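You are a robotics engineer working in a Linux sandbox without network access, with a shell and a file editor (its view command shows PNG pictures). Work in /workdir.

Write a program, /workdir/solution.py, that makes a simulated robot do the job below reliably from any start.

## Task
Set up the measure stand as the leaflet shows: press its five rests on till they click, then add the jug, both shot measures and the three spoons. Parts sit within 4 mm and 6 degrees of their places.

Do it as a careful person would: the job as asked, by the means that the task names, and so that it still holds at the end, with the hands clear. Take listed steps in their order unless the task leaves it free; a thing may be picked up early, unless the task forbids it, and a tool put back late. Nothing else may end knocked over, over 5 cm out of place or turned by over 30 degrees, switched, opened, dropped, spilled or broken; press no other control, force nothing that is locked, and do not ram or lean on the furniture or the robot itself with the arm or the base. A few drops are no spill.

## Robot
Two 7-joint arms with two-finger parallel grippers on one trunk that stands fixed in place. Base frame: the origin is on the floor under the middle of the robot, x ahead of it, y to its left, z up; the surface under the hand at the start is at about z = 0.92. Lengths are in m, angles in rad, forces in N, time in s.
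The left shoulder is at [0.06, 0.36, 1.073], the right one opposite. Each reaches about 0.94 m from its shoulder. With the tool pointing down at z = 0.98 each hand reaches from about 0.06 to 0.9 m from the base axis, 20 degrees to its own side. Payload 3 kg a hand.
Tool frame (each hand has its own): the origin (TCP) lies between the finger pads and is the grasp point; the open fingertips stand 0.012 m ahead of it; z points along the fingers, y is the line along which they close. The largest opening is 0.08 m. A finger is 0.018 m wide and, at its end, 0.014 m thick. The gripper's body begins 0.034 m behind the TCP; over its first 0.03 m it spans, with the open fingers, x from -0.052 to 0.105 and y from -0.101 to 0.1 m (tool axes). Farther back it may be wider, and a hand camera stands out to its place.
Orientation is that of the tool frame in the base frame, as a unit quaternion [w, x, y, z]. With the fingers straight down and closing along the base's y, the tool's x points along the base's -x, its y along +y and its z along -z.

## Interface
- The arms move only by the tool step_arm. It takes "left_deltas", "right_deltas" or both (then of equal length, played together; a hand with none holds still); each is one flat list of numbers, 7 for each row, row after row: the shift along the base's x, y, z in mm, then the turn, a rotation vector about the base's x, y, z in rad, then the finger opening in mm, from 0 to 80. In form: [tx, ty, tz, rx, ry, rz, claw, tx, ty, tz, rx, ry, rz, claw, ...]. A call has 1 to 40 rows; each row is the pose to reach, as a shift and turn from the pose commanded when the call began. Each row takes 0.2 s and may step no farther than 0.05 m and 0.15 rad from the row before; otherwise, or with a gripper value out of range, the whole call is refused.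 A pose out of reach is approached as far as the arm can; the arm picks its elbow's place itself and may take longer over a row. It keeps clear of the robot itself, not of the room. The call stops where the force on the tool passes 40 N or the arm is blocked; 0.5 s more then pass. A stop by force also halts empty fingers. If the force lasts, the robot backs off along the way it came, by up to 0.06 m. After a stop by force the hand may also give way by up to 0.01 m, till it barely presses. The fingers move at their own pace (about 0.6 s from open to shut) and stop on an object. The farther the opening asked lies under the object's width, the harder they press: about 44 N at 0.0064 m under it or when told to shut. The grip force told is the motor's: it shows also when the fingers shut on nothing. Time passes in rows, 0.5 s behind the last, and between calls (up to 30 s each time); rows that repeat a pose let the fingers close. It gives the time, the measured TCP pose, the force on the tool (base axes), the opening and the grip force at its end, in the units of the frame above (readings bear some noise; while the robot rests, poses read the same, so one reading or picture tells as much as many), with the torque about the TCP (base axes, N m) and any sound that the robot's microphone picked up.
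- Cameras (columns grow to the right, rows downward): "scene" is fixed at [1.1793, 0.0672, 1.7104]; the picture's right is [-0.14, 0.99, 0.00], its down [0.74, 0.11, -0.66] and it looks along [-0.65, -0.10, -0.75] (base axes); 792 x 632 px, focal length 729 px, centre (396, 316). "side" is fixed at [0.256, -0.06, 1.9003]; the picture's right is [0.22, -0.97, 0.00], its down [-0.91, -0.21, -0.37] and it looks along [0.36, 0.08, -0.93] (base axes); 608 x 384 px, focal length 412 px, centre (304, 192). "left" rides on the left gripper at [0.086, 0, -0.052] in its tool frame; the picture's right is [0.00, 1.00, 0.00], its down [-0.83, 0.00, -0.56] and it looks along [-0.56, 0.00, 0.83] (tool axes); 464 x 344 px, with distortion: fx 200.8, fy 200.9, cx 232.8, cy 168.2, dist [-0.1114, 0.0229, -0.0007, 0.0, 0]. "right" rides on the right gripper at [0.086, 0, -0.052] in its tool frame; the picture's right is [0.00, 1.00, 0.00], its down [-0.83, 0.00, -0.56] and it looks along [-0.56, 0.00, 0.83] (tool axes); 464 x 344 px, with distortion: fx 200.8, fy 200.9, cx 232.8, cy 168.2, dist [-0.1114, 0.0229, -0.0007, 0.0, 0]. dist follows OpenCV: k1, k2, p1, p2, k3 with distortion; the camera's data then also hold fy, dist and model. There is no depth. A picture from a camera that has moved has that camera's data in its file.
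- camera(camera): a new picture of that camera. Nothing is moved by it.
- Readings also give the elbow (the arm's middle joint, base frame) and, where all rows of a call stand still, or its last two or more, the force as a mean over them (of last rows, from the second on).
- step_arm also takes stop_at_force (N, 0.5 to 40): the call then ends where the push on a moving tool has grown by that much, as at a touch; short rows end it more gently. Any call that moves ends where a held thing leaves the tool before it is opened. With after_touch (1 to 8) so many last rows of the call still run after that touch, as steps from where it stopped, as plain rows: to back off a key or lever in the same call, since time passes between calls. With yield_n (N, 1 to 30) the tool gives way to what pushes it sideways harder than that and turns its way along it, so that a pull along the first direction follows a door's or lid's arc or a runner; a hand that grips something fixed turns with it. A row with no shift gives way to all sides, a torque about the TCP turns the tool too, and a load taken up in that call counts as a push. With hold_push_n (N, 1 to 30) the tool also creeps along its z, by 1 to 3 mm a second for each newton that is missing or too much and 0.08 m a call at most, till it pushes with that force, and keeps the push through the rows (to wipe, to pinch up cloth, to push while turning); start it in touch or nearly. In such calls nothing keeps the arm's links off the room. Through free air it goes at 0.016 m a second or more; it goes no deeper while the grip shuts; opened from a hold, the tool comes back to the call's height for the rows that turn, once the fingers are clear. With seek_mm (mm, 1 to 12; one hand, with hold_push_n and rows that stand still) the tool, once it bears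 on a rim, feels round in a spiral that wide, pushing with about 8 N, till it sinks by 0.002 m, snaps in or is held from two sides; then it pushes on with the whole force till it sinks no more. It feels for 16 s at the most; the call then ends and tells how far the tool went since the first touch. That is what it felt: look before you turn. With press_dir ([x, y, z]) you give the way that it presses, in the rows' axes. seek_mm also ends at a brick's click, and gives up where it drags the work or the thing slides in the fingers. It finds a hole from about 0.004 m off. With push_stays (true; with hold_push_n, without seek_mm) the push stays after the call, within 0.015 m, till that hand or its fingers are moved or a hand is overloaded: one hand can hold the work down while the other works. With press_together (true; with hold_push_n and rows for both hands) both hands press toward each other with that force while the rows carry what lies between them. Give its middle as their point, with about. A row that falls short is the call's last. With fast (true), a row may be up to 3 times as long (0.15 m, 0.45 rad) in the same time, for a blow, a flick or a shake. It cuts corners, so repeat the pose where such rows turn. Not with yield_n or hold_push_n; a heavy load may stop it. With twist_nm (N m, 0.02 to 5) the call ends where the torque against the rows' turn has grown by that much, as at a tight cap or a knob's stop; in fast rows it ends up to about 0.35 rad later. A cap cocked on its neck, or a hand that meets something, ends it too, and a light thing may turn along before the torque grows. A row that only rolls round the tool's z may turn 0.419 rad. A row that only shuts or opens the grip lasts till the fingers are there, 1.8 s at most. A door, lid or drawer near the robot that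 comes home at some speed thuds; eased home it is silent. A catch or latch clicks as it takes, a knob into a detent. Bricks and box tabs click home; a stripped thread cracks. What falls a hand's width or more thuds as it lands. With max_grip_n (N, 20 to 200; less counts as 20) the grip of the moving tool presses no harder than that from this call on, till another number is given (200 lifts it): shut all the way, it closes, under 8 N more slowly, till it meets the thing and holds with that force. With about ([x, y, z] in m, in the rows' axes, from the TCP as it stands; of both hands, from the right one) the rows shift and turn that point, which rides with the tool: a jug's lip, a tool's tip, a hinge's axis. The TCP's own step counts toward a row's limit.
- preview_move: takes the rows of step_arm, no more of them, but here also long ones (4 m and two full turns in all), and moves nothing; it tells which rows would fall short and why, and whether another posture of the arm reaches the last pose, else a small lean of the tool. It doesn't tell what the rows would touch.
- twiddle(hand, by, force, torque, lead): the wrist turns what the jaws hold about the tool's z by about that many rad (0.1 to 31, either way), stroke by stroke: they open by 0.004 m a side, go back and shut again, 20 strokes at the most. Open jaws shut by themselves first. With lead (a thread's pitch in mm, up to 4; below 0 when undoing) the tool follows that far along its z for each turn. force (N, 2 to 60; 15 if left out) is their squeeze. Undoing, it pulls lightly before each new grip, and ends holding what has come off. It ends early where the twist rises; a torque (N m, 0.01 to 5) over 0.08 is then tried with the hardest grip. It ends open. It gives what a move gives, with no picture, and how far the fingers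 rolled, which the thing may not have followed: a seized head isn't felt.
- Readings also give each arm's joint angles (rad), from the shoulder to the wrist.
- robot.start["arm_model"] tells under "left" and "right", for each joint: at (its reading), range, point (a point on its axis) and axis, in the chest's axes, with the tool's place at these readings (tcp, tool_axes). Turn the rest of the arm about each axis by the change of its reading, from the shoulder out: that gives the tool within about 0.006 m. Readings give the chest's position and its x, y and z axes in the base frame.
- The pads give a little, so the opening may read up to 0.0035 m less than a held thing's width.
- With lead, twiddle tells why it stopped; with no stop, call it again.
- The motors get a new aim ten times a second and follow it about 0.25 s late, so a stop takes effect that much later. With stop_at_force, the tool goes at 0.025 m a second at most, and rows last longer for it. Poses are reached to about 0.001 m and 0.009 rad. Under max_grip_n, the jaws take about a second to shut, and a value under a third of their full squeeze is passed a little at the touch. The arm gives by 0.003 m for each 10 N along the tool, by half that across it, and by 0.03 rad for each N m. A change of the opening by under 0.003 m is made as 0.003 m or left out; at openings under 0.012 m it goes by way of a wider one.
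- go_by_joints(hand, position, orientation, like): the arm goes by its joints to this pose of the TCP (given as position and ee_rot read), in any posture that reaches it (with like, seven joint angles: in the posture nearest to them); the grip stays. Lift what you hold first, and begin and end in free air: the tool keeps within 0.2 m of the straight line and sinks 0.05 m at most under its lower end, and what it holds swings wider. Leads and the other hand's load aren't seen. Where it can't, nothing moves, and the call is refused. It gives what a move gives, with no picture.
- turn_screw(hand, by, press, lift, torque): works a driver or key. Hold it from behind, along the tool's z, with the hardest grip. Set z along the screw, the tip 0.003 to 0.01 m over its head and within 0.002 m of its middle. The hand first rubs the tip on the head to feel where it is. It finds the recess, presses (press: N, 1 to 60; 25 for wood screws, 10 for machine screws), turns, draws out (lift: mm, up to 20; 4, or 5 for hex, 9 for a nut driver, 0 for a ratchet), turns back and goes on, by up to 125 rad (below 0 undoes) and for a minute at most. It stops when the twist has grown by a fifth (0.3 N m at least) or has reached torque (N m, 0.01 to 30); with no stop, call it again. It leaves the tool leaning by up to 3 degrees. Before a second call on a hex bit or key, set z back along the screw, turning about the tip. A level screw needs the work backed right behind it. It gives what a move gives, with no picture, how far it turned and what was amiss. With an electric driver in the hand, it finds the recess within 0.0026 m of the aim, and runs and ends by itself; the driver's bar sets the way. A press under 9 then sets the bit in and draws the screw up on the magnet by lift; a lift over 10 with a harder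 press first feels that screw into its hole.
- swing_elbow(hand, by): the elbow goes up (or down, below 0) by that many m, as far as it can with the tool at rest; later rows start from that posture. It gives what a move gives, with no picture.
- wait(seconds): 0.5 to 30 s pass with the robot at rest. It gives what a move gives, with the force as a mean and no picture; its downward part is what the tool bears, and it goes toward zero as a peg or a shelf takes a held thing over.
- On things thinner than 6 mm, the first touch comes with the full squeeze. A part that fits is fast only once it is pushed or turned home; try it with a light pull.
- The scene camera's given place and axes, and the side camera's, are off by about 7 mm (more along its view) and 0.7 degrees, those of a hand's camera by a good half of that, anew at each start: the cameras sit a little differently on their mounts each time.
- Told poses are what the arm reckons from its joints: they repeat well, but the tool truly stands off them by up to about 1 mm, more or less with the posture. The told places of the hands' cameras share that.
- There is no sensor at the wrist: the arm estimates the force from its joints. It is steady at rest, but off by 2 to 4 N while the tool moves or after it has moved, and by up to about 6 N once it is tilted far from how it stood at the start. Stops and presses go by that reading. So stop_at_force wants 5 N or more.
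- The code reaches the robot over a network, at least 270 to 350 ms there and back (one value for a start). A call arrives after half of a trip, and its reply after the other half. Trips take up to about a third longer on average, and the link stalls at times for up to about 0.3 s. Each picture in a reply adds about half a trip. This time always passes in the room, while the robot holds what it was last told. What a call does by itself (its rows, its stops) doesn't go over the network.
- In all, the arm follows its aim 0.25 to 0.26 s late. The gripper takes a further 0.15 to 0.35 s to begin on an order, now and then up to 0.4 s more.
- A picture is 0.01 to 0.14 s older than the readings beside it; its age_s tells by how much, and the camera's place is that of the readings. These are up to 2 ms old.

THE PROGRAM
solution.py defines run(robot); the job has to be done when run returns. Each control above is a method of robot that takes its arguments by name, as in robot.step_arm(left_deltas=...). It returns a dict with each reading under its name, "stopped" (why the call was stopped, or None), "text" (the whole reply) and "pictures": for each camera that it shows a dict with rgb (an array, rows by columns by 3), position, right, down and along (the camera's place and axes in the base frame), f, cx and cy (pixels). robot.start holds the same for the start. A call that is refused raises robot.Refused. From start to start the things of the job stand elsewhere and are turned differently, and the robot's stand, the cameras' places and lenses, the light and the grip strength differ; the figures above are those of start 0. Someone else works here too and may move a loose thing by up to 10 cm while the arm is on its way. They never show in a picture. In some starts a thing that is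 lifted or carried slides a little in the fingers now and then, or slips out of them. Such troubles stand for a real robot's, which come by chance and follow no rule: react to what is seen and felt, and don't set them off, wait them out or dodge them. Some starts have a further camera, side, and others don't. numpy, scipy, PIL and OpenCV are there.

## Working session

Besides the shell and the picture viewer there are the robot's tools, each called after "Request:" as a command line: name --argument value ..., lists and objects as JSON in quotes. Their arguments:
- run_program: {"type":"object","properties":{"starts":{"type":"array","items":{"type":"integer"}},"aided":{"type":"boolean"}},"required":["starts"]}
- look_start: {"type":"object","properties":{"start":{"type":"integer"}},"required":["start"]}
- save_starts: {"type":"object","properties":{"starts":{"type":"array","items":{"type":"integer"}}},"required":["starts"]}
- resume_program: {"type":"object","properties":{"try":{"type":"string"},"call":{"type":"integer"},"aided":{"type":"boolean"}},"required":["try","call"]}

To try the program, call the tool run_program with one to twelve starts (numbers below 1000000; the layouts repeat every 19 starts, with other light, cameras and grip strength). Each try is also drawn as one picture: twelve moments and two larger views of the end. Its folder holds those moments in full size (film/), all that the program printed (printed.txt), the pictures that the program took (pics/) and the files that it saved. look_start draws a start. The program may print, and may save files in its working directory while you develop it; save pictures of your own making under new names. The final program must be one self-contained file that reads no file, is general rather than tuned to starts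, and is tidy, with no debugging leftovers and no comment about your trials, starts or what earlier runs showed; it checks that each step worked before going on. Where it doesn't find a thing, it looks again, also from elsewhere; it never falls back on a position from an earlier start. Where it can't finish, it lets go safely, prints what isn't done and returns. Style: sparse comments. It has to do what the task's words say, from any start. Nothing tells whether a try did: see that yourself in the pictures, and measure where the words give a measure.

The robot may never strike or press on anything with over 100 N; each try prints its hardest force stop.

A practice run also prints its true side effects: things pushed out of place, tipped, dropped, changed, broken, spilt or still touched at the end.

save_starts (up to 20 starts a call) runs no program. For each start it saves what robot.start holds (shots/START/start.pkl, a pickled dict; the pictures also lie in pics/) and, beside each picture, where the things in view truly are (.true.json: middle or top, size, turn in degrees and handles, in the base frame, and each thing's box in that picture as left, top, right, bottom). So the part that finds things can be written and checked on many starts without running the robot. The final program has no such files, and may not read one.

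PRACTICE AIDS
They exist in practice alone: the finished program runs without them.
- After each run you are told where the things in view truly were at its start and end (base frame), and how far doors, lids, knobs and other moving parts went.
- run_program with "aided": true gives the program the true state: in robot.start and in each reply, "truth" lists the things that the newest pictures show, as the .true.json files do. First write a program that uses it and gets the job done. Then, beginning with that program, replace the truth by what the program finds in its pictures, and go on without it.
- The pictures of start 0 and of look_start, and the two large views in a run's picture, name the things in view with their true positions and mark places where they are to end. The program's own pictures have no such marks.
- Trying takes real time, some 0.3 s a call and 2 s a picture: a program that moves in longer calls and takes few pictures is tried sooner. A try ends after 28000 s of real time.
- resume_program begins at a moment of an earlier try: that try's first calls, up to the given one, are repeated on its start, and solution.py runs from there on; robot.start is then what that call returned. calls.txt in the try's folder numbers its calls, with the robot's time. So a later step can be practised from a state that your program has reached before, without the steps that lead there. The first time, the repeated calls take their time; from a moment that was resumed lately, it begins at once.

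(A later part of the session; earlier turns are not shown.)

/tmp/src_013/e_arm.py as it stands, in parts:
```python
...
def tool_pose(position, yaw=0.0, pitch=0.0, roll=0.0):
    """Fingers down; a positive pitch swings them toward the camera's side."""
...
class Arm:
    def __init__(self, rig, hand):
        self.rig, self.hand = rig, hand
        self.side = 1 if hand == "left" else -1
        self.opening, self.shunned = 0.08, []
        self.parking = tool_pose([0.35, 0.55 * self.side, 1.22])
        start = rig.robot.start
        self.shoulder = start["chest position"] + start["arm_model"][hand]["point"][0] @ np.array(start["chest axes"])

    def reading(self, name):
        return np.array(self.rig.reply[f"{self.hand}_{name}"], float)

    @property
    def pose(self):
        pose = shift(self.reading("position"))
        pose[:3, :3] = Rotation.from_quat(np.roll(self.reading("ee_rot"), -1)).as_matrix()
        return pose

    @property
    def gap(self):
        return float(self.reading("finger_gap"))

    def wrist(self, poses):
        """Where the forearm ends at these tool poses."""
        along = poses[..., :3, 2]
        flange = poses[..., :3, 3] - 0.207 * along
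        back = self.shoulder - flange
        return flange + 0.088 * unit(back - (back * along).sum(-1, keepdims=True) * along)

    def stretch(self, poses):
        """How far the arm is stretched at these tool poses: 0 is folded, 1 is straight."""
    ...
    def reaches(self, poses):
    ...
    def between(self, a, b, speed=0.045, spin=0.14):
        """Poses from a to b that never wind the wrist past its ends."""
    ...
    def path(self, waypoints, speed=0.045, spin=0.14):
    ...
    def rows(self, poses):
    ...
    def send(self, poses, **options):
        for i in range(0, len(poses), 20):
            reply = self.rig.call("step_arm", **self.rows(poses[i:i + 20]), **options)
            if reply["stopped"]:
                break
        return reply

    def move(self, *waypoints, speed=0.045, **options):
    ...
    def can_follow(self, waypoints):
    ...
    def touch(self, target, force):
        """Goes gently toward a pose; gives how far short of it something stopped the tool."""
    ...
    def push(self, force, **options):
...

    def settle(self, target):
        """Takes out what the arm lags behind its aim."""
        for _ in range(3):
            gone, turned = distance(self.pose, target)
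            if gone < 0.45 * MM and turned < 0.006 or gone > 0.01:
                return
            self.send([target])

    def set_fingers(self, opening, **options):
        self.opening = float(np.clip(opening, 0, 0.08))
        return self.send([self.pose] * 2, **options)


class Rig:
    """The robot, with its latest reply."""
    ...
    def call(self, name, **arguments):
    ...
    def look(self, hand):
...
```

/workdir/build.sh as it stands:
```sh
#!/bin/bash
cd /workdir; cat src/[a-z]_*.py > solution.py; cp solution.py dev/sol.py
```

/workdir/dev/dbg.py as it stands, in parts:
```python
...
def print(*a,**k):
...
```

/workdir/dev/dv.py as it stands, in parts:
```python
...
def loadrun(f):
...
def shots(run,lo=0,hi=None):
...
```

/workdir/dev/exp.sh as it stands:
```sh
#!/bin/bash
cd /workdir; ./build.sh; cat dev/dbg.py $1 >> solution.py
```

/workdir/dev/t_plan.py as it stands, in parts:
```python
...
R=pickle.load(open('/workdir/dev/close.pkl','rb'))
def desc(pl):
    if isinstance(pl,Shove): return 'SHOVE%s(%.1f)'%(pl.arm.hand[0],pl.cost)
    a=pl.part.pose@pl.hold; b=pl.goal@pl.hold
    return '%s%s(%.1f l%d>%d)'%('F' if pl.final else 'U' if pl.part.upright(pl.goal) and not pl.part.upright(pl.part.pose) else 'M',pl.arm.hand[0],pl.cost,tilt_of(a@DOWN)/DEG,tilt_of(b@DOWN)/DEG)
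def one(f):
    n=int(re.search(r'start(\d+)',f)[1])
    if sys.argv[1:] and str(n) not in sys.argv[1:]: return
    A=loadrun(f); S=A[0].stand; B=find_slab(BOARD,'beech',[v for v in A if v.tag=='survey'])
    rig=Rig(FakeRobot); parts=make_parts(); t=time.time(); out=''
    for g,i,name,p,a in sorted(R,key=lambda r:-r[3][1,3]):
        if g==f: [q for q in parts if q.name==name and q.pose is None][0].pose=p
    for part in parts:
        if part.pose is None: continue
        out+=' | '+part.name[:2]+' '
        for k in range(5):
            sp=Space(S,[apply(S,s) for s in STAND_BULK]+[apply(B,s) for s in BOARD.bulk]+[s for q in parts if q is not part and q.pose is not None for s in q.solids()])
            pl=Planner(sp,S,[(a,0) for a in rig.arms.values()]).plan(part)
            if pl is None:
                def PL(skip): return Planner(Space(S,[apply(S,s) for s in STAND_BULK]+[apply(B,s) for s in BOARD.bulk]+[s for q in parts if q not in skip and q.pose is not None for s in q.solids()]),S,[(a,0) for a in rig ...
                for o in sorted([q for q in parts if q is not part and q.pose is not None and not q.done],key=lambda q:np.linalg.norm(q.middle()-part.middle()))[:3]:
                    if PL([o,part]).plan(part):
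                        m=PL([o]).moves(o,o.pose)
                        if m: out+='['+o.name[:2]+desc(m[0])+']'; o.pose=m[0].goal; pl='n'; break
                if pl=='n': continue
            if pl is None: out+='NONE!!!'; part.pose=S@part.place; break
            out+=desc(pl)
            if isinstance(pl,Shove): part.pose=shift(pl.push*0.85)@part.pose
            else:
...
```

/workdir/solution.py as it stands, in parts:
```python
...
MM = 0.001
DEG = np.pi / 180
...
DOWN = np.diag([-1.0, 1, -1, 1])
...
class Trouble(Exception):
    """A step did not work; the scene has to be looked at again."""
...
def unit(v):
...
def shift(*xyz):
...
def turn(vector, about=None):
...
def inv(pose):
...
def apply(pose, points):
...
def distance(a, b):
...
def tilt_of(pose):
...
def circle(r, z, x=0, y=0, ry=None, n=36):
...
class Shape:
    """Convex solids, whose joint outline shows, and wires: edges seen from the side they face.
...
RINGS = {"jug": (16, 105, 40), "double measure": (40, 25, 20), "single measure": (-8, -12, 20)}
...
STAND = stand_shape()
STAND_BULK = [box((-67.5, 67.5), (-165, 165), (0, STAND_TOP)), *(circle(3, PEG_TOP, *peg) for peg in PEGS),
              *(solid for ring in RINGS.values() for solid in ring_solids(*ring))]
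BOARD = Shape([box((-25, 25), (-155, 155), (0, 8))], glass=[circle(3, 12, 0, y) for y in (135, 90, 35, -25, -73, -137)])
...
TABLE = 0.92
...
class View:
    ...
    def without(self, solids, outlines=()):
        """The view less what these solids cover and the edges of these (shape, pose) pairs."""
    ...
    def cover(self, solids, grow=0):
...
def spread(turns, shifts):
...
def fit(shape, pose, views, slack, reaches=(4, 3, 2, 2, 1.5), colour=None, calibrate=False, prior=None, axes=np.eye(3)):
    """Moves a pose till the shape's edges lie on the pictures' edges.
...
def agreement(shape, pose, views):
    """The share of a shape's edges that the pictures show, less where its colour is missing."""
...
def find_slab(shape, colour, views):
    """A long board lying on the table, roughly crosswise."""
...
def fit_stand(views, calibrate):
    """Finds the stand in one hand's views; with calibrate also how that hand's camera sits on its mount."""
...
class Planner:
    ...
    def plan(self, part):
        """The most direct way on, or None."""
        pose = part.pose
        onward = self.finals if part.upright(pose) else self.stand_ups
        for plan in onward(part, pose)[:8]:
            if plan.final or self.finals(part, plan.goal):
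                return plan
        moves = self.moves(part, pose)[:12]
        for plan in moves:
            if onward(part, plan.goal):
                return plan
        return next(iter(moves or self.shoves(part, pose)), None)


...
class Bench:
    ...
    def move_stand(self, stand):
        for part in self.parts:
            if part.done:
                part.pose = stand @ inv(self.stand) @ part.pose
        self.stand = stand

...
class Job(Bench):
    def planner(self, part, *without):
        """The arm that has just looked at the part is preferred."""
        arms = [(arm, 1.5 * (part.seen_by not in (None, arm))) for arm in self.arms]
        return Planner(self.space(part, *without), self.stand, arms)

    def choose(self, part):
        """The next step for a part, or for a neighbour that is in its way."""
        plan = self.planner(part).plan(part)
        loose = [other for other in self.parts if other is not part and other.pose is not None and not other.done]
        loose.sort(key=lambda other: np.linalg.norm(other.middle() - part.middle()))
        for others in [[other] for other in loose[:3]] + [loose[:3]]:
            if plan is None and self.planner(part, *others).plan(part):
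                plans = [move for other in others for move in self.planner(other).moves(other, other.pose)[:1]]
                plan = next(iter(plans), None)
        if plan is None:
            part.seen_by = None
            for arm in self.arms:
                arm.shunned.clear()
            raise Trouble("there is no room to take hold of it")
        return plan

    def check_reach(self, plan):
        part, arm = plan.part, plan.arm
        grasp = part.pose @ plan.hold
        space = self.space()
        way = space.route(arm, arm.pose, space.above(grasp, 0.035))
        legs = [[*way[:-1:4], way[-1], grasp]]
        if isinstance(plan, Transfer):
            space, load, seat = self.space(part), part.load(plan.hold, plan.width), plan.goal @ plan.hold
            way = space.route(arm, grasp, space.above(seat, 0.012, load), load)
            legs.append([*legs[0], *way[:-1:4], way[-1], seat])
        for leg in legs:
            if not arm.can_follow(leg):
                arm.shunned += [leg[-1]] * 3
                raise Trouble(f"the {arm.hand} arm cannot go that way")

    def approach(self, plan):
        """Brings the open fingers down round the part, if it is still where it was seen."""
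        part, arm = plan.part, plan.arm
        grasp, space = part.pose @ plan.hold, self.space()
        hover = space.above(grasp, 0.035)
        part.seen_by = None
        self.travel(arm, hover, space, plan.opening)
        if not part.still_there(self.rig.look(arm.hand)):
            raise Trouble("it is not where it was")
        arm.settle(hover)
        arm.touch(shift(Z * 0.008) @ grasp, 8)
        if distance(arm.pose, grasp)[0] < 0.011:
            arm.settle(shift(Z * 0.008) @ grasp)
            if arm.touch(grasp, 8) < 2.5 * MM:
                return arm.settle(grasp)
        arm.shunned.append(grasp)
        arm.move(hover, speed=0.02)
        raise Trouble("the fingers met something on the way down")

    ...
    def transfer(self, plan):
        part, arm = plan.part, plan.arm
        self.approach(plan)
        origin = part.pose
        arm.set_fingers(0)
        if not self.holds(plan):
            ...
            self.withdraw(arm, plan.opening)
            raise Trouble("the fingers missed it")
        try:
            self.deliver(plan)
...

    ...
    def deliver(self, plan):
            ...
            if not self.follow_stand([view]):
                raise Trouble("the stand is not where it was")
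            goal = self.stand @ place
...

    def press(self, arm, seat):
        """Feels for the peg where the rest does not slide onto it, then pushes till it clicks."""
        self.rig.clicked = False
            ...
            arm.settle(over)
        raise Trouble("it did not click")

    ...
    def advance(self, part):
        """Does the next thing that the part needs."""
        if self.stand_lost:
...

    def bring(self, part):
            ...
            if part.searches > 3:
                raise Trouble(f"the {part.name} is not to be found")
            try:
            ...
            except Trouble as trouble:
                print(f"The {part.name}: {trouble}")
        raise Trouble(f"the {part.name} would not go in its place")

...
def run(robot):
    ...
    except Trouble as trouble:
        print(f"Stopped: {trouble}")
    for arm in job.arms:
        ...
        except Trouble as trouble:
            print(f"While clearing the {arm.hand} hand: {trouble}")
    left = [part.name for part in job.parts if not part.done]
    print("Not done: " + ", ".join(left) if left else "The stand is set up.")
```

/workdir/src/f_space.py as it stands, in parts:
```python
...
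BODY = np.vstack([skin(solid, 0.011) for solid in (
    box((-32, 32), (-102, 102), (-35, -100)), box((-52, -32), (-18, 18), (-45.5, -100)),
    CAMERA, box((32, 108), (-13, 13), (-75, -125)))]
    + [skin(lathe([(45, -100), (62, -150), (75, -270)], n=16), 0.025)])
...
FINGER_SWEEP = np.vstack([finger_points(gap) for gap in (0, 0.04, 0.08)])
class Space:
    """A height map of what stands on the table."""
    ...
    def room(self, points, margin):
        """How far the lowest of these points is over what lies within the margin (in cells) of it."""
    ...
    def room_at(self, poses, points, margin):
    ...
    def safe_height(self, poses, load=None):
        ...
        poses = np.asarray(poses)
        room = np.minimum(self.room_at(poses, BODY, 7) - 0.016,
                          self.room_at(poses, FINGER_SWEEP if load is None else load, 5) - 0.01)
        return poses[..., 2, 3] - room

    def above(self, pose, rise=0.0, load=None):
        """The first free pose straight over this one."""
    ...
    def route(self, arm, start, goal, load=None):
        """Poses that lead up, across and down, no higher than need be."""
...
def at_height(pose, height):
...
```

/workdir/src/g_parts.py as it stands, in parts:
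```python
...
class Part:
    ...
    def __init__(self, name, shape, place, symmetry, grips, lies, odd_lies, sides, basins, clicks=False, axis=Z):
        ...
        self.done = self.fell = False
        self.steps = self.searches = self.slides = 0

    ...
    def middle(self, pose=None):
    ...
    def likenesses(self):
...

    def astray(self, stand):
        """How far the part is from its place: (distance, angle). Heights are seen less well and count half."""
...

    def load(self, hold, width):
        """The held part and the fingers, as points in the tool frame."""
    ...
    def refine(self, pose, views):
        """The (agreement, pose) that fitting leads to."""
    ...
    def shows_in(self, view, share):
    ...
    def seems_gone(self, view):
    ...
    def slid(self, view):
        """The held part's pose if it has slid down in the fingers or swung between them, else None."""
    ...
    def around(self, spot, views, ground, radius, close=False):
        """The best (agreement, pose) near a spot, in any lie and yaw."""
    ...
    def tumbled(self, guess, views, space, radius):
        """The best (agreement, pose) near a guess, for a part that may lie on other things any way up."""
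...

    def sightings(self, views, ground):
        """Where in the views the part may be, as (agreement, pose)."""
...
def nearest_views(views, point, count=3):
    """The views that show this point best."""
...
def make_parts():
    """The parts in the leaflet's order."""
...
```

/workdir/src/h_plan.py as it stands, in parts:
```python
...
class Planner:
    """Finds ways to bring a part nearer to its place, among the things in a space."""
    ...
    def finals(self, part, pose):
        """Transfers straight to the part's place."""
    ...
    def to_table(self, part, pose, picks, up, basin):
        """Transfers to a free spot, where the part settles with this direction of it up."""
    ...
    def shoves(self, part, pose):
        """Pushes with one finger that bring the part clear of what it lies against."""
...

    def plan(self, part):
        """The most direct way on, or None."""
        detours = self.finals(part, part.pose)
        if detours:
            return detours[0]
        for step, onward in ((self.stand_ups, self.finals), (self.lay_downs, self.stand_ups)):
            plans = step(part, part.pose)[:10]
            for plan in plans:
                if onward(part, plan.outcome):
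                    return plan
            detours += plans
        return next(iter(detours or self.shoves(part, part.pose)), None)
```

```bash
cd /workdir && python3 - <<'EOF'
p='src/h_plan.py'; s=open(p).read()
a=s.index('    def plan(')
s=s[:a]+'''    def plan(self, part):
        """The most direct step that is known to lead on, or None."""
        for plan in self.finals(part, part.pose):
            return plan
        for step, onward in ((self.stand_ups, self.finals), (self.lay_downs, self.stand_ups)):
            for plan in step(part, part.pose)[:10]:
                if onward(part, plan.outcome):
                    return plan
        return None

    def detour(self, part):
        """Any step that brings the part into the open, or None."""
        return next(iter(self.moves(part, part.pose) or self.shoves(part, part.pose)), None)


'''
open(p,'w').write(s)

p='src/g_parts.py'; s=open(p).read()
s=s.replace("self.steps = self.searches = self.slides = 0","self.steps = self.searches = self.slides = self.checked = 0")
a=s.index('    def astray('); b=s.index('    def load(')
s=s[:a]+'''    def astray(self, pose, stand):
        """How far a pose is from the part's place: (distance, angle). Heights are seen less well and count half."""
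        places = [stand @ self.place @ likeness for likeness in self.likenesses()]
        place = min(places, key=lambda other: distance(other, pose)[1])
        angle = distance(place, pose)[1] if self.symmetry else tilt_of(inv(place) @ pose)
        return np.linalg.norm((self.middle(pose) - self.middle(place)) * [1, 1, 0.5]), angle

    def in_place(self, pose, stand, allowance=1.0):
        gone, turned = self.astray(pose, stand)
        return gone < 2.8 * MM * allowance and turned < 4.5 * DEG * allowance

'''+s[b:]
open(p,'w').write(s)

p='src/f_space.py'; s=open(p).read()
s=s.replace('''        room = np.minimum(self.room_at(poses, BODY, 7) - 0.016,
                          self.room_at(poses, FINGER_SWEEP if load is None else load, 5) - 0.01)
        return poses[..., 2, 3] - room''','''        points, spare = (FINGER_SWEEP, 0.01) if load is None else (load, 0.02)
        return poses[..., 2, 3] - np.minimum(self.room_at(poses, BODY, 7) - 0.016, self.room_at(poses, points, 5) - spare)''')
open(p,'w').write(s)

p='src/e_arm.py'; s=open(p).read()
s=s.replace('''        self.opening, self.shunned = 0.08, []
''','''        self.opening, self.loaded, self.shunned = 0.08, False, []
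''')
s=s.replace('''    def wrist(self, poses):''','''    @property
    def empty(self):
        return self.gap < 0.7 * MM or "left the tool" in str(self.rig.reply.get("stopped"))

    def wrist(self, poses):''')
s=s.replace('''            reply = self.rig.call("step_arm", **self.rows(poses[i:i + 20]), **options)
            if reply["stopped"]:''','''            rows = self.rows(self.between(self.pose, poses[i], 0.048, 0.145)[:-1] + poses[i:i + 20])
            reply = self.rig.call("step_arm", **rows, **options)
            if self.loaded and self.empty:
                self.loaded = False
                raise Trouble("it slipped out of the fingers")
            if reply["stopped"]:''')
s=s.replace('''    def settle(self, target):''','''    def relax(self):
        """Takes back what the aim lies beyond a thing that the tool presses down on."""
        load = self.reading("force")[2]
        if load > 6:
            self.send([shift(Z * 0.3 * MM * (load - 3)) @ self.pose] * 2)

    def unwind(self):
        self.rig.call("go_by_joints", hand=self.hand, position=self.pose[:3, 3].tolist(), orientation=[0, 0, 1, 0],
                      like=[-0.5, -0.6, 0, 2.3, 0, 1.3, -0.5])

    def settle(self, target):''')
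s=s.replace('''        self.opening = float(np.clip(opening, 0, 0.08))
''','''        self.opening, self.loaded = float(np.clip(opening, 0, 0.08)), False
''')
s=s.replace("def set_fingers(self, opening, **options):","def set_fingers(self, opening):").replace("return self.send([self.pose] * 2, **options)","self.send([self.pose] * 2)")
open(p,'w').write(s)
EOF
cat > src/i_bench.py <<'EOF'
# ---------------------------------------------------------------- looking

CLOSE_SIGHTS = np.array([(0.04, 0.045, 0.075), (0.04, -0.045, 0.075), (-0.03, 0, 0.075)])
STAND_SIGHTS = [tool_pose((-0.07, 0, 0.15), yaw) for yaw in (-1.3, 0, 1.3)] + [
    tool_pose((-0.03, 0.07, 0.11), 0, -0.35), tool_pose((-0.03, -0.05, 0.12), 0, 0, -0.3)]


class Bench:
    """What is known of the counter, and the moves and looks that keep it up to date."""

    def __init__(self, robot):
        self.rig = Rig(robot)
        self.arms = list(self.rig.arms.values())
        self.parts = make_parts()
        self.anchor = self.stand = self.board = None
        self.stand_lost, self.moves = False, 0

    def known(self, *without):
        return [part for part in self.parts if part not in without and part.pose is not None]

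    def furniture(self, stand=STAND_BULK, board=BOARD.bulk):
        placed = ((self.stand, stand), (self.board, board))
        return [apply(pose, solid) for pose, solids in placed if pose is not None for solid in solids]

    def solids(self, *without):
        return [solid for part in self.known(*without) for solid in part.solids()]

    def ground(self):
        return Space(self.anchor, self.furniture(STAND_BULK[:1], BOARD.solids))

    def space(self, *without):
        return Space(self.anchor, self.furniture() + self.solids(*without))

    def travel(self, arm, goal, space, opening=0.08, load=None):
        way = space.route(arm, arm.pose, goal, load)
        stopped = distance(arm.pose, way[0])[0] > 2 * MM and arm.move(way[0], speed=0.025)["stopped"]
        if not stopped:
            arm.opening = opening
            stopped = arm.move(*way[1:], way[-1], goal)["stopped"]
        gone, turned = distance(arm.pose, goal)
        if stopped or gone > 0.01 or turned > 0.1:
            raise Trouble(stopped or f"the {arm.hand} arm fell short")

    def park(self, arm):
        if distance(arm.pose, arm.parking)[0] < 0.03:
            return
        if self.anchor is None:
            arm.move(arm.parking)
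        else:
            self.travel(arm, arm.parking, self.space())

    def get_ready(self, arm, limit=1.4):
        """Parks the other arm; unwinds this one if its upper arm has rolled over."""
        self.park(next(other for other in self.arms if other is not arm))
        if abs(arm.reading("joint angles")[2]) > limit:
            self.park(arm)
            arm.unwind()

    def views_from(self, arm, poses):
        self.get_ready(arm)
        space, views = self.space(), []
        for pose in poses:
            try:
                self.travel(arm, space.above(pose), space)
            except Trouble as trouble:
                print(f"On the way to a viewpoint: {trouble}")
            views.append(self.rig.look(arm.hand))
        return views

    def vantage(self, arm, point, sights, lean=0.0):
        """Tool poses at these offsets from a point, leant as far as the arm's reach asks; or None."""
        space, bearing = self.space(), np.arctan2(*(point - arm.shoulder)[1::-1])
        for yaw, pitch in ((0, lean), (0, 0), (bearing, -0.2), (bearing, -0.4), (bearing, -0.6), (bearing, 0.3)):
            poses = [space.above(shift(point) @ turn(Z * yaw) @ turn(Y * pitch) @ shift(sight) @ DOWN) for sight in sights]
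            if arm.reaches(np.array(poses)).all():
                return poses
        return None

    def close_views(self, arm, point, scale):
        poses = self.vantage(arm, point, CLOSE_SIGHTS * scale + np.array([-0.086, 0, 0.052]) * (scale - 1))
        return self.views_from(arm, poses) if poses else []

    def unhidden(self, views, part):
        """The views less what taller parts in front of this one cover."""
        top = apply(part.pose, part.shape.corners)[:, 2].max()
        taller = [solid for solid in self.solids(part) if solid[:, 2].max() > top + 0.012]

        def nearer(eye):
            return [s for s in taller if np.linalg.norm(s.mean(0) - eye) < np.linalg.norm(part.middle() - eye)]

        return [view.without(nearer(view.pose[:3, 3])) for view in views]

    def nearest_arm(self, point):
        return min(self.arms, key=lambda arm: np.linalg.norm(point - arm.shoulder + Y * 0.05))

    def stand_views(self, arm):
        poses = [self.stand @ shift(Y * 0.03 * arm.side) @ sight for sight in STAND_SIGHTS]
        for pose in poses:
            while arm.stretch(pose) > 0.93:
                pose[:2, 3] += 0.01 * unit(arm.shoulder - pose[:3, 3])[:2]
        return self.views_from(arm, poses)

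    def find_stand(self, arm, calibrate=False):
        self.get_ready(arm)
        for x, y in ((0.55, 0.08 * arm.side), (0.55, -0.1 * arm.side), (0.45, 0), (0.6, 0.2 * arm.side)):
            overview, settled = tool_pose([x, y, 1.18], 0, 0.1), self.anchor is not None
            if settled:
                views = self.views_from(arm, [overview])
            else:
                arm.move(overview)
                views = [self.rig.look(arm.hand)]
            rough = find_slab(STAND, "walnut", views)
            if rough is None:
                continue
            self.move_stand(rough)
            self.anchor = self.anchor if settled else rough
            views += self.stand_views(arm)
            score, stand = fit_stand([view.without(self.solids()) for view in views], calibrate)
            if score > (0.6 if calibrate else 0.4):
                self.move_stand(stand)
                self.anchor, self.stand_lost = self.anchor if settled else stand, False
                return
            if calibrate:
                self.rig.mounts[arm.hand] = np.eye(4)
            self.anchor = self.anchor if settled else None
        raise Trouble("the stand is not to be seen")

    def move_stand(self, stand):
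        for part in self.parts:
            if part.done:
                part.pose = stand @ inv(self.stand) @ part.pose
        self.stand = stand

    def follow_stand(self, views):
        """Refits the stand, which slides easily; tells whether it is still there."""
        views = [view.without(self.solids()) for view in views]
        stand = fit(STAND, self.stand, views, spread((0.15, 0.15, 0.7), (2, 2, 0.7)), (7, 5, 3, 2, 1.5, 1.5), "dark")
        self.stand_lost = agreement(STAND, stand, views) < 0.35
        if not self.stand_lost:
            self.move_stand(stand)
        return not self.stand_lost

    def follow_board(self, views):
        if self.board is not None:
            outline, views = Shape(BOARD.solids, colour="beech"), [view.without(self.solids()) for view in views]
            board = fit(outline, self.board, views, spread((0.05, 0.05, 1), (2, 2, 0.2)), (6, 4, 3), "beech")
            if agreement(outline, board, views) > 0.35:
                self.board = board

    def survey(self, spots):
        """Views of these spots from high up."""
        views = []
        for arm in sorted(self.arms, key=lambda arm: -distance(arm.pose, arm.parking)[0]):
            poses = [self.vantage(arm, spot, [(0.02, 0, 0.19)], 0.15) for spot in spots if self.nearest_arm(spot) is arm]
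            poses, tour = [pose[0] for pose in poses if pose], [arm.pose]
            while poses:
                tour.append(poses.pop(int(np.argmin([distance(tour[-1], pose)[0] for pose in poses]))))
            if tour[1:]:
                views += self.views_from(arm, tour[1:])
        return views

    def overlaps(self, part, pose):
        """Whether a part at this pose would lie in something else."""
        return np.mean(self.space(part).room(apply(pose, part.skin)[:, None], 0) < -4 * MM) > 0.35

    def search(self, views, sure):
        """Gives missing parts the poses that fit the views best; those under sure get a close look."""
        ground, sightings = self.ground(), {}
        missing = [part for part in self.parts if part.pose is None and views]
        for part in missing:
            if part.name not in sightings:
                sightings[part.name] = part.sightings(views, ground)
        ranked = [(score + part.distinctness, score, part, pose) for part in missing for score, pose in sightings[part.name]]
        for _, score, part, pose in sorted(ranked, key=first, reverse=True):
            if part.pose is None and score > 0.25 and not self.overlaps(part, pose):
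                part.pose = pose
                if score < sure:
                    self.examine(part, self.nearest_arm(part.middle()), candidate=True)

    def spots(self, rows, start=-0.29):
        return [apply(self.anchor, [x, y, 0]) for x in rows for y in np.arange(start, 0.64, 0.14)]

    def take_stock(self):
        views = self.survey(self.spots((-0.19, 0.03)))
        self.board = find_slab(BOARD, "beech", views)
        self.search(views, 0.45)

    def rummage(self, part, spot):
        """Looks for a fallen part any way up, also on top of other things."""
        arm = self.nearest_arm(spot)
        outlines = [(STAND, self.stand), *((other.shape, other.pose) for other in self.known())]
        views = [view.without([], outlines) for view in self.close_views(arm, spot + Z * 0.02, 1.3)]
        if views:
            guess = shift(spot - part.middle(part.last_pose)) @ part.last_pose
            score, pose = part.tumbled(guess, views, self.space(), 0.05)
            if score > 0.3:
                part.pose = pose
                self.examine(part, arm, candidate=True)

    def find_missing(self, part):
        """Looks round where the part was last, then over the whole counter."""
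        if part.last_pose is not None:
            spot = np.array([*part.middle(part.last_pose)[:2], TABLE])
            part.fell |= self.on_stand(spot) or part.searches > 0
            spot[:2] += np.random.uniform(-0.03, 0.03, 2) * min(part.searches, 1)
            self.search(self.survey(list(spot + circle(65, 0, n=4))), 1)
            if part.pose is None and part.fell:
                self.rummage(part, spot)
        if part.pose is None:
            views = self.survey(self.spots((-0.33, -0.17, 0), np.random.uniform(-0.5, -0.36)))
            if self.follow_stand(views):
                self.search(views, 1)
        part.searches = part.searches + 1 if part.pose is None else 0

    def lose(self, part):
        part.last_pose, part.pose, part.seen_by, part.done = part.pose, None, None, False

    def on_stand(self, point):
        return bool(np.abs(apply(inv(self.stand), point)[:2] / (0.1, 0.2)).max() < 1)

    def examine(self, part, arm, candidate=False):
        """Looks at a part from close by; it counts as missing if it is not there."""
        scale = np.clip(part.shape.radius / 0.045, 1, 1.6) if part.shape.radius > 0.06 else 1.1
        views = self.close_views(arm, part.middle(), scale)
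        score, pose = part.locate(self.unhidden(views, part), self.ground(), self.space(part)) if views else (0, None)
        if score >= part.least:
            part.pose, part.seen_by, part.checked = pose, arm, self.moves
            if self.on_stand(part.middle()):
                self.follow_stand(views)
            elif part.clicks:
                self.follow_board(views)
            if not candidate:
                self.follow_neighbours(part, views)
        elif candidate:
            part.pose = None
        else:
            self.lose(part)

    def follow_neighbours(self, part, views):
        for other in self.known(part):
            if other.done and other.clicks:
                continue
            showing = [view for view in self.unhidden(views, other) if other.shows_in(view, 0.7)]
            if len(showing) > 1 and other.done:
                self.recheck(other, showing, 0.2, 2.2)
            elif len(showing) > 1:
                score, pose = other.refine(other.pose, showing)
                if score > other.least and other.seen_by is None:
                    other.pose = pose
                elif score < 0.15:
                    self.lose(other)

    def recheck(self, part, views, least, allowance):
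        """Takes a placed part up again if it no longer seems to be in its place."""
        if part.checked < self.moves:
            score, pose = part.refine(part.pose, views)
            if score < least or not part.in_place(pose, self.stand, allowance):
                part.done, part.seen_by = False, None


EOF
cat > src/j_job.py <<'EOF'
# ---------------------------------------------------------------- handling

class Job(Bench):
    def planner(self, part, *without):
        """The arm that has just looked at the part is preferred."""
        arms = [(arm, 1.5 * (part.seen_by not in (None, arm))) for arm in self.arms]
        return Planner(self.space(part, *without), self.stand, arms)

    def choose(self, part):
        """The next step for a part, or for a neighbour that is in its way."""
        def remoteness(other):
            return np.linalg.norm(apply(other.pose, other.skin) - part.middle(), axis=1).min() - other.middle()[2]

        loose = sorted((other for other in self.known(part) if not (other.done and other.clicks)), key=remoteness)
        loose = loose[:3] + [other for other in loose[3:] if other.done]
        for step in (Planner.plan, Planner.detour):
            plan = step(self.planner(part), part)
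            for others in [[other] for other in loose] + [loose]:
                if plan is None and step(self.planner(part, *others), part):
                    plan = next((move for other in others for move in self.planner(other).moves(other, other.pose)), None)
            if plan:
                return plan
        part.seen_by = None
        for arm in self.arms:
            arm.shunned.clear()
        raise Trouble("there is no room to take hold of it")

    def check_reach(self, plan):
        part, arm = plan.part, plan.arm
        grasp = part.pose @ plan.hold
        space = self.space()
        way = space.route(arm, arm.pose, space.above(grasp, 0.035))
        legs = [[*way[:-1:4], way[-1], grasp]]
        if plan.goal is not None:
            space, load, seat = self.space(part), part.load(plan.hold, plan.width), plan.goal @ plan.hold
            way = space.route(arm, grasp, space.above(seat, 0.012, load), load)
            legs.append([*legs[0], *way[:-1:4], way[-1], seat])
        for leg in legs:
            if not arm.can_follow(leg):
                if abs(arm.reading("joint angles")[2]) < 0.7:
                    arm.shunned += [leg[-1]] * 3
                self.get_ready(arm, 0.7)
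                raise Trouble(f"the {arm.hand} arm cannot go that way")

    def approach(self, plan):
        """Brings the open fingers down round the part, if it is still where it was seen."""
        part, arm = plan.part, plan.arm
        grasp, space = part.pose @ plan.hold, self.space()
        hover = space.above(grasp, 0.035)
        part.seen_by, part.done = None, False
        self.travel(arm, hover, space, plan.opening)
        if part.seems_gone(*self.unhidden([self.rig.look(arm.hand)], part)):
            arm.shunned.append(grasp)
            raise Trouble("it is not where it was")
        self.moves += 1
        arm.settle(hover)
        arm.touch(shift(Z * 0.008) @ grasp, 8)
        if distance(arm.pose, grasp)[0] < 0.011:
            arm.settle(shift(Z * 0.008) @ grasp)
            if arm.touch(grasp, 8) < 2.5 * MM:
                return arm.settle(grasp)
        arm.shunned.append(grasp)
        arm.move(hover, speed=0.02)
        raise Trouble("the fingers met something on the way down")

    def withdraw(self, arm, opening):
        arm.set_fingers(opening)
        arm.move(self.space().above(arm.pose, 0.02), speed=0.015)

    def shove(self, plan):
        part, arm = plan.part, plan.arm
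        way = unit(part.middle(plan.outcome) - part.middle())
        self.approach(plan)
        arm.touch(shift(way * 0.024) @ arm.pose, 8)
        part.pose = plan.outcome
        arm.move(shift(-way * 0.002) @ arm.pose)
        self.withdraw(arm, plan.opening)

    def transfer(self, plan):
        part, arm = plan.part, plan.arm
        self.approach(plan)
        arm.set_fingers(0)
        if arm.empty or abs(arm.gap - plan.width) > 4 * MM:
            arm.shunned.append(arm.pose)
            self.withdraw(arm, plan.opening)
            raise Trouble("the fingers missed it")
        arm.loaded = True
        try:
            self.deliver(plan)
        except Trouble:
            part.fell = True
            self.put_aside(plan)
            raise
        finally:
            self.withdraw(arm, max(plan.opening, arm.gap + 0.006))

    def carry(self, plan):
        """Brings the held part over its goal."""
        part, arm = plan.part, plan.arm
        space, load = self.space(part), part.load(plan.hold, plan.width)
        self.travel(arm, space.above(plan.goal @ plan.hold, 0.012, load), space, 0, load)

    def check_hold(self, plan):
        """Makes sure that the part sits in the fingers as it was taken; gives the view."""
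        part, view = plan.part, self.rig.look(plan.arm.hand)
        part.pose = view.tool @ inv(plan.hold)
        pose = part.slid(view) if part.slides < 3 else None
        if pose is not None:
            plan.hold = inv(pose) @ view.tool
            part.slides += 1
            raise Trouble("it slid in the fingers")
        return view

    def deliver(self, plan):
        part, arm = plan.part, plan.arm
        self.carry(plan)
        view = self.check_hold(plan)
        if plan.final:
            place = inv(self.stand) @ plan.goal
            if not self.follow_stand([view]):
                raise Trouble("the stand is not where it was")
            plan.goal = plan.outcome = self.stand @ place
        seat = plan.goal @ plan.hold
        over = at_height(seat, arm.pose[2, 3])
        arm.move(over)
        arm.settle(over)
        if plan.final and part.clicks:
            self.press(plan, seat)
            part.done = True
        elif self.set_down(arm, seat) > 6 * MM and plan.final and part.name in RINGS:
            self.check_hold(plan)
            arm.push(8, seek_mm=4)
            arm.relax()
        part.pose = plan.outcome
        part.fell &= not plan.final

    def press(self, plan, seat):
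        """Feels for the peg where the rest does not slide onto it, then pushes till it clicks."""
        arm, rig = plan.arm, self.rig
        rig.clicked = False
        for _ in range(2):
            short = arm.touch(seat, 7)
            if short > 4 * MM and not rig.clicked:
                self.check_hold(plan)
                if short > 0.013:
                    plan.hold = inv(plan.goal) @ shift(Z * (short - 0.004)) @ seat
                    raise Trouble("it touched down too soon")
                arm.push(12)
            if arm.pose[2, 3] > seat[2, 3] + 4 * MM and not rig.clicked:
                arm.push(30, seek_mm=4)
            if not rig.clicked:
                arm.push(30)
            arm.relax()
            if not rig.clicked:
                arm.move(*[shift(-Z * 0.018) @ arm.pose] * 3, arm.pose, speed=0.004, stop_at_force=36)
                arm.relax()
            if rig.clicked:
                return
            over = at_height(seat, arm.pose[2, 3] + 0.014)
            arm.move(at_height(arm.pose, over[2, 3]), over)
            arm.settle(over)
        raise Trouble("it did not click")

    @staticmethod
    def set_down(arm, seat):
        return arm.touch(shift(-Z * 1.5 * MM) @ seat, 6)

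    def put_aside(self, plan):
        """Sets a part that cannot go on down on the table; one that has fallen is lost."""
        part, arm = plan.part, plan.arm
        part.pose = arm.pose @ inv(plan.hold)
        if not arm.loaded:
            return self.lose(part)
        planner, held = self.planner(part), [plan]
        asides = planner.moves(part, part.pose, held) or planner.to_table(part, part.pose, held, part.pose[2, :3], 0)
        try:
            for aside in asides[:1]:
                self.carry(aside)
                self.set_down(arm, aside.goal @ plan.hold)
                part.pose = aside.outcome
                return
        except Trouble as trouble:
            print(f"While putting the {part.name} aside: {trouble}")
        part.pose = arm.pose @ inv(plan.hold)
        lowering = shift(Z * (TABLE - apply(part.pose, part.skin)[:, 2].min()))
        self.lose(part)
        if arm.loaded:
            self.set_down(arm, lowering @ arm.pose)

    def advance(self, part):
        """Does the next thing that the part needs."""
        unsought = [other for other in self.parts if other.pose is None and not other.searches]
        if self.stand_lost:
            self.find_stand(self.nearest_arm(self.stand[:3, 3]))
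        elif unsought or part.pose is None:
            self.find_missing([*unsought, part][0])
        elif part.seen_by is None:
            plan = not self.on_stand(part.middle()) and self.planner(part).plan(part)
            self.examine(part, plan.arm if plan else self.nearest_arm(part.middle()))
        elif not part.clicks and part.in_place(part.pose, self.stand):
            part.done = True
        else:
            plan = self.choose(part)
            if plan.part.seen_by is not plan.arm:
                return self.examine(plan.part, plan.arm)
            self.get_ready(plan.arm)
            self.check_reach(plan)
            if plan.goal is None:
                return self.shove(plan)
            self.transfer(plan)
            if plan.final and not part.done:
                self.examine(part, plan.arm)

    def inspect(self):
        arm = self.nearest_arm(self.stand[:3, 3])
        views = self.stand_views(arm)
        if not self.follow_stand(views):
            self.find_stand(arm)
            views = self.stand_views(arm)
        for part in self.parts:
            if not part.clicks:
                self.recheck(part, nearest_views(self.unhidden(views, part), part.middle(), 4), 0.35, 1.1)

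    def work(self):
        for arm in self.arms:
            self.find_stand(arm, calibrate=True)
        self.take_stock()
        inspected = None
        while True:
            part = next((part for part in self.parts if not part.done), None)
            if part is None and inspected == self.moves:
                return
            if part is None:
                inspected = self.moves
                self.inspect()
                continue
            part.steps += 1
            if part.searches > 3 or part.steps > 60:
                raise Trouble(f"the {part.name} " + ("is not to be found" if part.pose is None else "will not go in its place"))
            moves = self.moves
            try:
                self.advance(part)
            except Trouble as trouble:
                print(f"The {part.name}: {trouble}")
            if part.done and moves != self.moves:
                for arm in self.arms:
                    arm.shunned.clear()


def run(robot):
    job = Job(robot)
    try:
        job.work()
    except Trouble as trouble:
        print(f"Stopped: {trouble}")
    for arm in job.arms:
        try:
            job.park(arm)
        except Trouble as trouble:
            print(f"While clearing the {arm.hand} hand: {trouble}")
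    left = [part.name for part in job.parts if not part.done]
    print("Not done: " + ", ".join(left) if left else "The stand is set up.")
EOF
python3 - <<'EOF'
p='/workdir/src/j_job.py'; s=open(p).read()
s=s.replace('''            moves = self.moves
            try:''','''            try:''').replace("if part.done and moves != self.moves:","if part.done:")
open(p,'w').write(s)
p='/workdir/src/g_parts.py'; s=open(p).read()
s=s.replace('''    def sightings(self, views, ground):''','''    def locate(self, views, ground, space):
        """The best (agreement, pose) close to where the part is thought to be."""
        found = self.refine(self.pose, views)
        if found[0] < 0.75 or self.clicks:
            found = max(found, self.around(apply(self.pose, self.shape.pivot), views, ground, 0.012, True), key=first)
        if found[0] < 0.7 and self.fell:
            found = max(found, self.tumbled(found[1], views, space, 0), key=first)
        return found

    def sightings(self, views, ground):''')
open(p,'w').write(s)
EOF
./build.sh; python3 -m pyflakes solution.py 2>&1 | head; python3 -c "
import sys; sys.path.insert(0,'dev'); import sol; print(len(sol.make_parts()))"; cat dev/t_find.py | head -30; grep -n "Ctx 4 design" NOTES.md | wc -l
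```

```text
python3.13: No module named pyflakes
11
import sys; sys.path.insert(0,'/workdir/dev'); sys.path.insert(0,'/workdir')
from dv import *
from truth import truth
import glob,time,re
TN={'fork rest':'brass fork rest','handle rest':'notched handle rest','small cup':'small spoon cup','large cup':'large spoon cup','tablespoon':'measuring tablespoon','teaspoon':'measuring teaspoon','bar spoon':'bar spoon','single measure':'single shot measure','double measure':'double shot measure','jug':'measuring jug'}
def err(part,pose,T):
    m=part.middle(pose); return min(np.linalg.norm((m-t['centre'])[:2]) for t in T if t['name']==TN[part.name])*1000
def one(f):
    n=int(re.search(r'start(\d+)',f)[1])
    if sys.argv[1:] and str(n) not in sys.argv[1:]: return
    T=truth(n%19); A=loadrun(f); V=[v for v in A if v.tag=='survey']; S=A[0].stand
    B=find_slab(BOARD,'beech',V); line='%d B%s '%(n,[np.round((B[:2,3]-t['centre'][:2])*1000).tolist() for t in T if 'board' in t['name']])
    sp=Space(S,[apply(B,BOARD.solids[0]),apply(S,STAND_BULK[0])]); t=time.time()
    for part in make_parts()[1:]:
        F=sorted(part.sightings(V,sp),key=lambda x:-x[0]); good=[a for a,p in F if err(part,p,T)<9]; bad=[a for a,p in F if err(part,p,T)>=9]
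        line+='%s %s/%d '%(part.name[:2],','.join('%d'%(100*a) for a in good[:2 if 'fork' in part.name else 1]),100*max(bad+[0]))
    print(line,'%.0fs'%(time.time()-t),flush=True)
if __name__=='__main__':
    from multiprocessing import Pool
    Pool(2).map(one,sorted(glob.glob('/workdir/runs/00[89]*/shots.pkl')),1)
1
```

```bash
cd /workdir && python3 - <<'EOF'
p='dev/t_plan.py'; s=open(p).read()
a=s.index('def desc'); b=s.index('def one')
s=s[:a]+'''def desc(pl):
    if pl.goal is None: return 'SHOVE%s(%.1f)'%(pl.arm.hand[0],pl.cost)
    a=pl.part.pose@pl.hold; b=pl.goal@pl.hold
    return '%s%s(%.1f l%d>%d%s)'%('F' if pl.final else 'U' if pl.outcome[2,2]>.9 and pl.part.pose[2,2]<.75 else 'M',pl.arm.hand[0],pl.cost,tilt_of(a@DOWN)/DEG,tilt_of(b@DOWN)/DEG,' r%d'%(distance(pl.goal,pl.outcome)[1]/DEG) if distance(pl.goal,pl.outcome)[1]>.01 else '')
def mkjob(S,B):
    j=Job(FakeRobot); j.stand=j.anchor=S; j.board=B; return j
def play(j,parts):
    out=''
    for part in parts:
        if part.pose is None: continue
        out+=' | '+part.name[:2]+' '
        for k in range(6):
            try: pl=j.choose(part)
            except Trouble: out+='NONE!!!'; part.pose=j.stand@part.place; break
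            out+=('['+pl.part.name[:2]+']' if pl.part is not part else '')+desc(pl)
            pl.part.pose=pl.outcome
            if pl.final: part.done=True; break
    return out
def one(f):
    n=int(re.search(r'start(\\d+)',f)[1])
    if sys.argv[1:] and str(n) not in sys.argv[1:]: return
    A=loadrun(f); S=A[0].stand; B=find_slab(BOARD,'beech',[v for v in A if v.tag=='survey'])
    j=mkjob(S,B); t=time.time()
    for g,i,name,p,a in sorted(R,key=lambda r:-r[3][1,3]):
        if g==f: [q for q in j.parts if q.name==name and q.pose is None][0].pose=p
    print(n,play(j,j.parts),'%.0fs'%(time.time()-t),flush=True)
'''+s[s.index("if __name__"):]
open(p,'w').write(s)
EOF
export OMP_NUM_THREADS=1; time python3 dev/t_plan.py 2>&1 | tail -20
```

```text
23  | fo Mr(0.2 l0>0)Ul(3.7 l31>55 r4)Fl(0.7 l0>0) | fo SHOVEl(1.0)Ur(5.7 l31>55 r4)Fr(0.4 l0>0) | ha Ul(4.7 l28>57 r3)Fr(0.6 l0>0) | sm Fr(0.3 l1>0) | la Fr(0.5 l0>0) | ta Fr(7.2 l20>23) | te Fr(1.5 l3>6) | ba Fr(1.2 l1>0) | si Fl(1.7 l11>11) | do Fr(1.7 l11>12) | ju Fl(1.3 l6>6) 13s
19  | fo Fr(0.6 l0>0) | fo Fr(0.5 l0>0) | ha Ur(6.4 l23>63 r4)Fr(0.4 l0>0) | sm Fr(0.3 l1>0) | la Fr(0.3 l1>0) | ta Fr(5.9 l16>19) | te Fr(1.4 l3>5) | ba Fr(1.9 l7>8) | si Fl(3.2 l23>24) | do Fr(0.8 l0>0) | ju Fl(1.6 l6>6) 2s
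33  | fo Ml(1.6 l10>7 r1)Ur(5.2 l31>55 r3)Fl(0.3 l0>0) | fo Ml(4.9 l36>35 r0)Ur(3.7 l30>54 r4)Fl(0.6 l0>0) | ha Ul(3.7 l13>57 r4)Fl(0.7 l0>0) | sm Fr(1.5 l25>0) | la Fr(1.3 l18>0) | ta Fl(5.3 l17>17) | te Fl(1.8 l3>11) | ba Fr(2.1 l1>0) | si Ml(4.4 l34>33 r1)Fl(0.5 l0>0) | do Fl(0.4 l0>0) | ju Fl(1.4 l6>6) 21s
21  | fo Ml(2.0 l19>19)Ur(3.8 l30>54 r3)Fl(0.7 l0>0) | fo Fr(0.7 l0>0) | ha Ur(4.2 l27>57 r4)Fr(0.8 l0>0) | sm Fr(1.5 l27>0) | la Fr(0.7 l1>0) | ta Ml(0.5 l0>0)Fr(5.4 l17>17) | te Fl(4.3 l21>11) | ba Fr(2.2 l1>0) | si Fl(1.1 l0>0) | do Fl(1.7 l12>11) | ju Fl(1.2 l6>6) 10s
20  | fo Ml(4.1 l30>29 r0)Ul(5.7 l30>55 r4)Fr(2.3 l10>10) | fo Mr(0.1 l0>0)Ul(4.5 l31>55 r3)Fr(0.6 l0>0) | ha Mr(8.1 l11>11 r22)Ur(4.2 l22>63 r4)Fl(0.7 l0>0) | sm Fr(0.4 l1>0) | la Fr(0.4 l1>0) | ta Fl(7.5 l17>17) | te Fr(1.5 l3>6) | ba Fr(5.4 l1>0) | si Fl(0.5 l0>0) | do Fl(0.4 l0>0) | ju Fl(1.5 l7>6) 19s
24  | fo Fl(1.7 l0>0) | fo SHOVEl(1.8)Ur(8.2 l26>58 r3)Fr(0.6 l0>0) | ha Ul(4.1 l4>63 r4)Fr(0.3 l0>0) | sm Fr(0.4 l1>0) | la Fr(0.5 l0>0) | ta Fl(6.1 l16>19) | te Fl(1.6 l3>6) | ba Fr(2.8 l6>7) | si NONE!!! | do Fl(0.3 l0>0) | ju Fl(1.3 l6>6) 19s
25  | fo Fl(0.6 l0>0) | fo Ml(2.6 l25>23 r1)Ul(4.0 l30>54 r4)Fr(0.5 l0>0) | ha Fr(1.2 l0>0) | sm Fr(0.4 l0>0) | la Fr(1.0 l0>0) | ta Fl(7.3 l25>17) | te Fl(4.6 l8>14) | ba Fl(2.6 l6>7) | si Fl(0.5 l0>0) | do Fl(1.2 l0>0) | ju Fl(1.4 l6>6) 13s
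27  | fo Fl(1.6 l10>10) | fo Ur(4.4 l30>55 r4)Fr(0.7 l0>0) | ha Ul(4.5 l19>63 r4)Fr(1.3 l0>0) | sm Fr(0.3 l0>0) | la Fr(1.0 l0>0) | ta Fl(7.2 l20>15) | te Fl(3.3 l10>0) | ba Fl(1.8 l6>7) | si Fl(0.5 l1>0) | do Fl(1.2 l0>0) | ju Fl(1.1 l6>6) 3s
30  | fo SHOVEl(0.8)Ml(1.0 l10>9)Ur(3.7 l31>54 r3)Fr(0.5 l0>0) | fo SHOVEr(6.1)Ul(9.6 l30>54 r4)Fr(0.6 l0>0) | ha Fr(0.5 l0>0) | sm Fr(0.4 l1>0) | la Fr(0.5 l1>0) | ta Fr(7.4 l19>23) | te Fr(4.6 l8>14) | ba Fr(1.2 l1>0) | si Fl(2.5 l11>11) | do Fr(1.2 l0>0) | ju Fl(1.4 l6>6) 16s
34  | fo Fr(0.7 l0>0) | fo Fr(0.6 l0>0) | ha Mr(3.5 l24>12)Ul(4.7 l18>68 r3)Fr(0.4 l0>0) | sm Fr(0.3 l1>0) | la Fr(0.5 l1>0) | ta Fr(5.9 l17>19) | te Fr(1.5 l3>6) | ba Fr(2.8 l6>7) | si Fl(2.8 l0>0) | do Fr(0.4 l0>0) | ju Fl(1.6 l6>6) 4s
36  | fo [do]Mr(0.1 l0>0)SHOVEl(1.0)Mr(0.6 l0>0)Ul(3.8 l31>54 r4)Fl(0.6 l0>0) | fo Mr(0.6 l0>0)Ur(5.6 l30>55 r4)Fr(0.3 l0>0) | ha Ur(4.6 l22>63 r4)Fr(1.5 l10>10) | sm Fr(0.3 l0>0) | la Fr(0.5 l1>0) | ta Fr(6.5 l18>17) | te Fr(1.4 l4>6) | ba Fl(1.9 l1>0) | si Fl(0.6 l0>0) | do Fr(0.4 l0>0) | ju Fl(1.6 l6>6) 40s
31  | fo Fl(0.7 l0>0) | fo [ha]Mr(0.2 l0>0)SHOVEr(2.3)Mr(3.0 l0>0 r0)[do]Mr(0.0 l0>0)Mr(4.4 l36>36)Ur(4.5 l30>54 r4) | ha Fr(0.3 l0>0) | sm Fr(0.4 l1>0) | la Fr(1.3 l0>0) | ta Fr(6.9 l15>19) | te Fr(3.2 l21>12) | ba Fl(1.2 l1>0) | si Fl(0.7 l0>0) | do Fr(0.7 l0>0) | ju Fl(1.5 l6>6) 131s
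real	3m19.929s
user	5m15.129s
sys	0m2.306s
```

```bash
cd /workdir && cat > dev/t_odd.py <<'EOF'
from t_plan import *
def case(a):
    k,lie,seed=a; rng=np.random.default_rng(seed)
    S=shots('013_start40')[30]['stand']; j=mkjob(S,None); part=j.parts[k]
    for p in j.parts[:k]: p.pose=S@p.place; p.done=True
    part.pose=S@shift(rng.uniform(-.3,-.18),rng.uniform(-.1,.2),0)@turn(Z*rng.uniform(0,6.3))@part.odd_lies[lie]; t=time.time()
    print(play(j,[part]),'%.0fs'%(time.time()-t),flush=True)
if __name__=='__main__':
    from multiprocessing import Pool
    Pool(2).map(case,[(k,0,s) for k in range(2,10) for s in (0,1)],1)
EOF
export OMP_NUM_THREADS=1; time python3 dev/t_odd.py 2>&1 | tail -20
```

```text
 | ha Mr(6.4 l26>43 r46)Ur(4.5 l27>58 r4)Fr(0.7 l0>0) 67s
 | ha Mr(6.6 l26>43 r46)Ul(4.2 l27>58 r4)Fr(0.8 l0>0) 91s
 | sm Ml(3.6 l30>50 r10)Ul(3.4 l19>52 r17)Fr(0.3 l0>0) 34s
 | sm Ml(3.7 l30>50 r10)Ul(3.6 l19>52 r17)Fr(0.3 l0>0) 33s
 | la Mr(3.5 l23>56 r10)Ur(3.5 l19>52 r17)Fr(0.5 l0>0) 38s
 | ta Ul(12.3 l27>64 r74)Fr(9.0 l17>17) 8s
 | ta Ur(12.6 l27>66 r74)Fr(7.6 l15>19) 7s
 | la Ml(3.6 l24>56 r10)Ul(3.6 l19>52 r17)Fr(0.5 l0>0) 36s
 | te Ur(12.7 l27>68 r74)Fr(3.7 l2>11) 9s
 | ba Ur(18.1 l35>70 r74)Fl(3.7 l1>0) 0s
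 | ba Ul(18.0 l35>70 r74)Fr(2.6 l1>0) 0s
 | te Ur(12.7 l27>69 r74)Fr(3.0 l2>11) 7s
 | si Ur(3.5 l20>54 r14)Fr(0.9 l0>0) 3s
 | si Ur(3.7 l20>54 r14)Fr(0.8 l0>0) 3s
 | do Ur(3.3 l10>71 r7)Fl(1.7 l11>12) 2s
 | do Ur(3.5 l10>71 r7)Fl(1.7 l11>12) 2s
real	2m53.136s
user	5m38.910s
sys	0m0.983s
```

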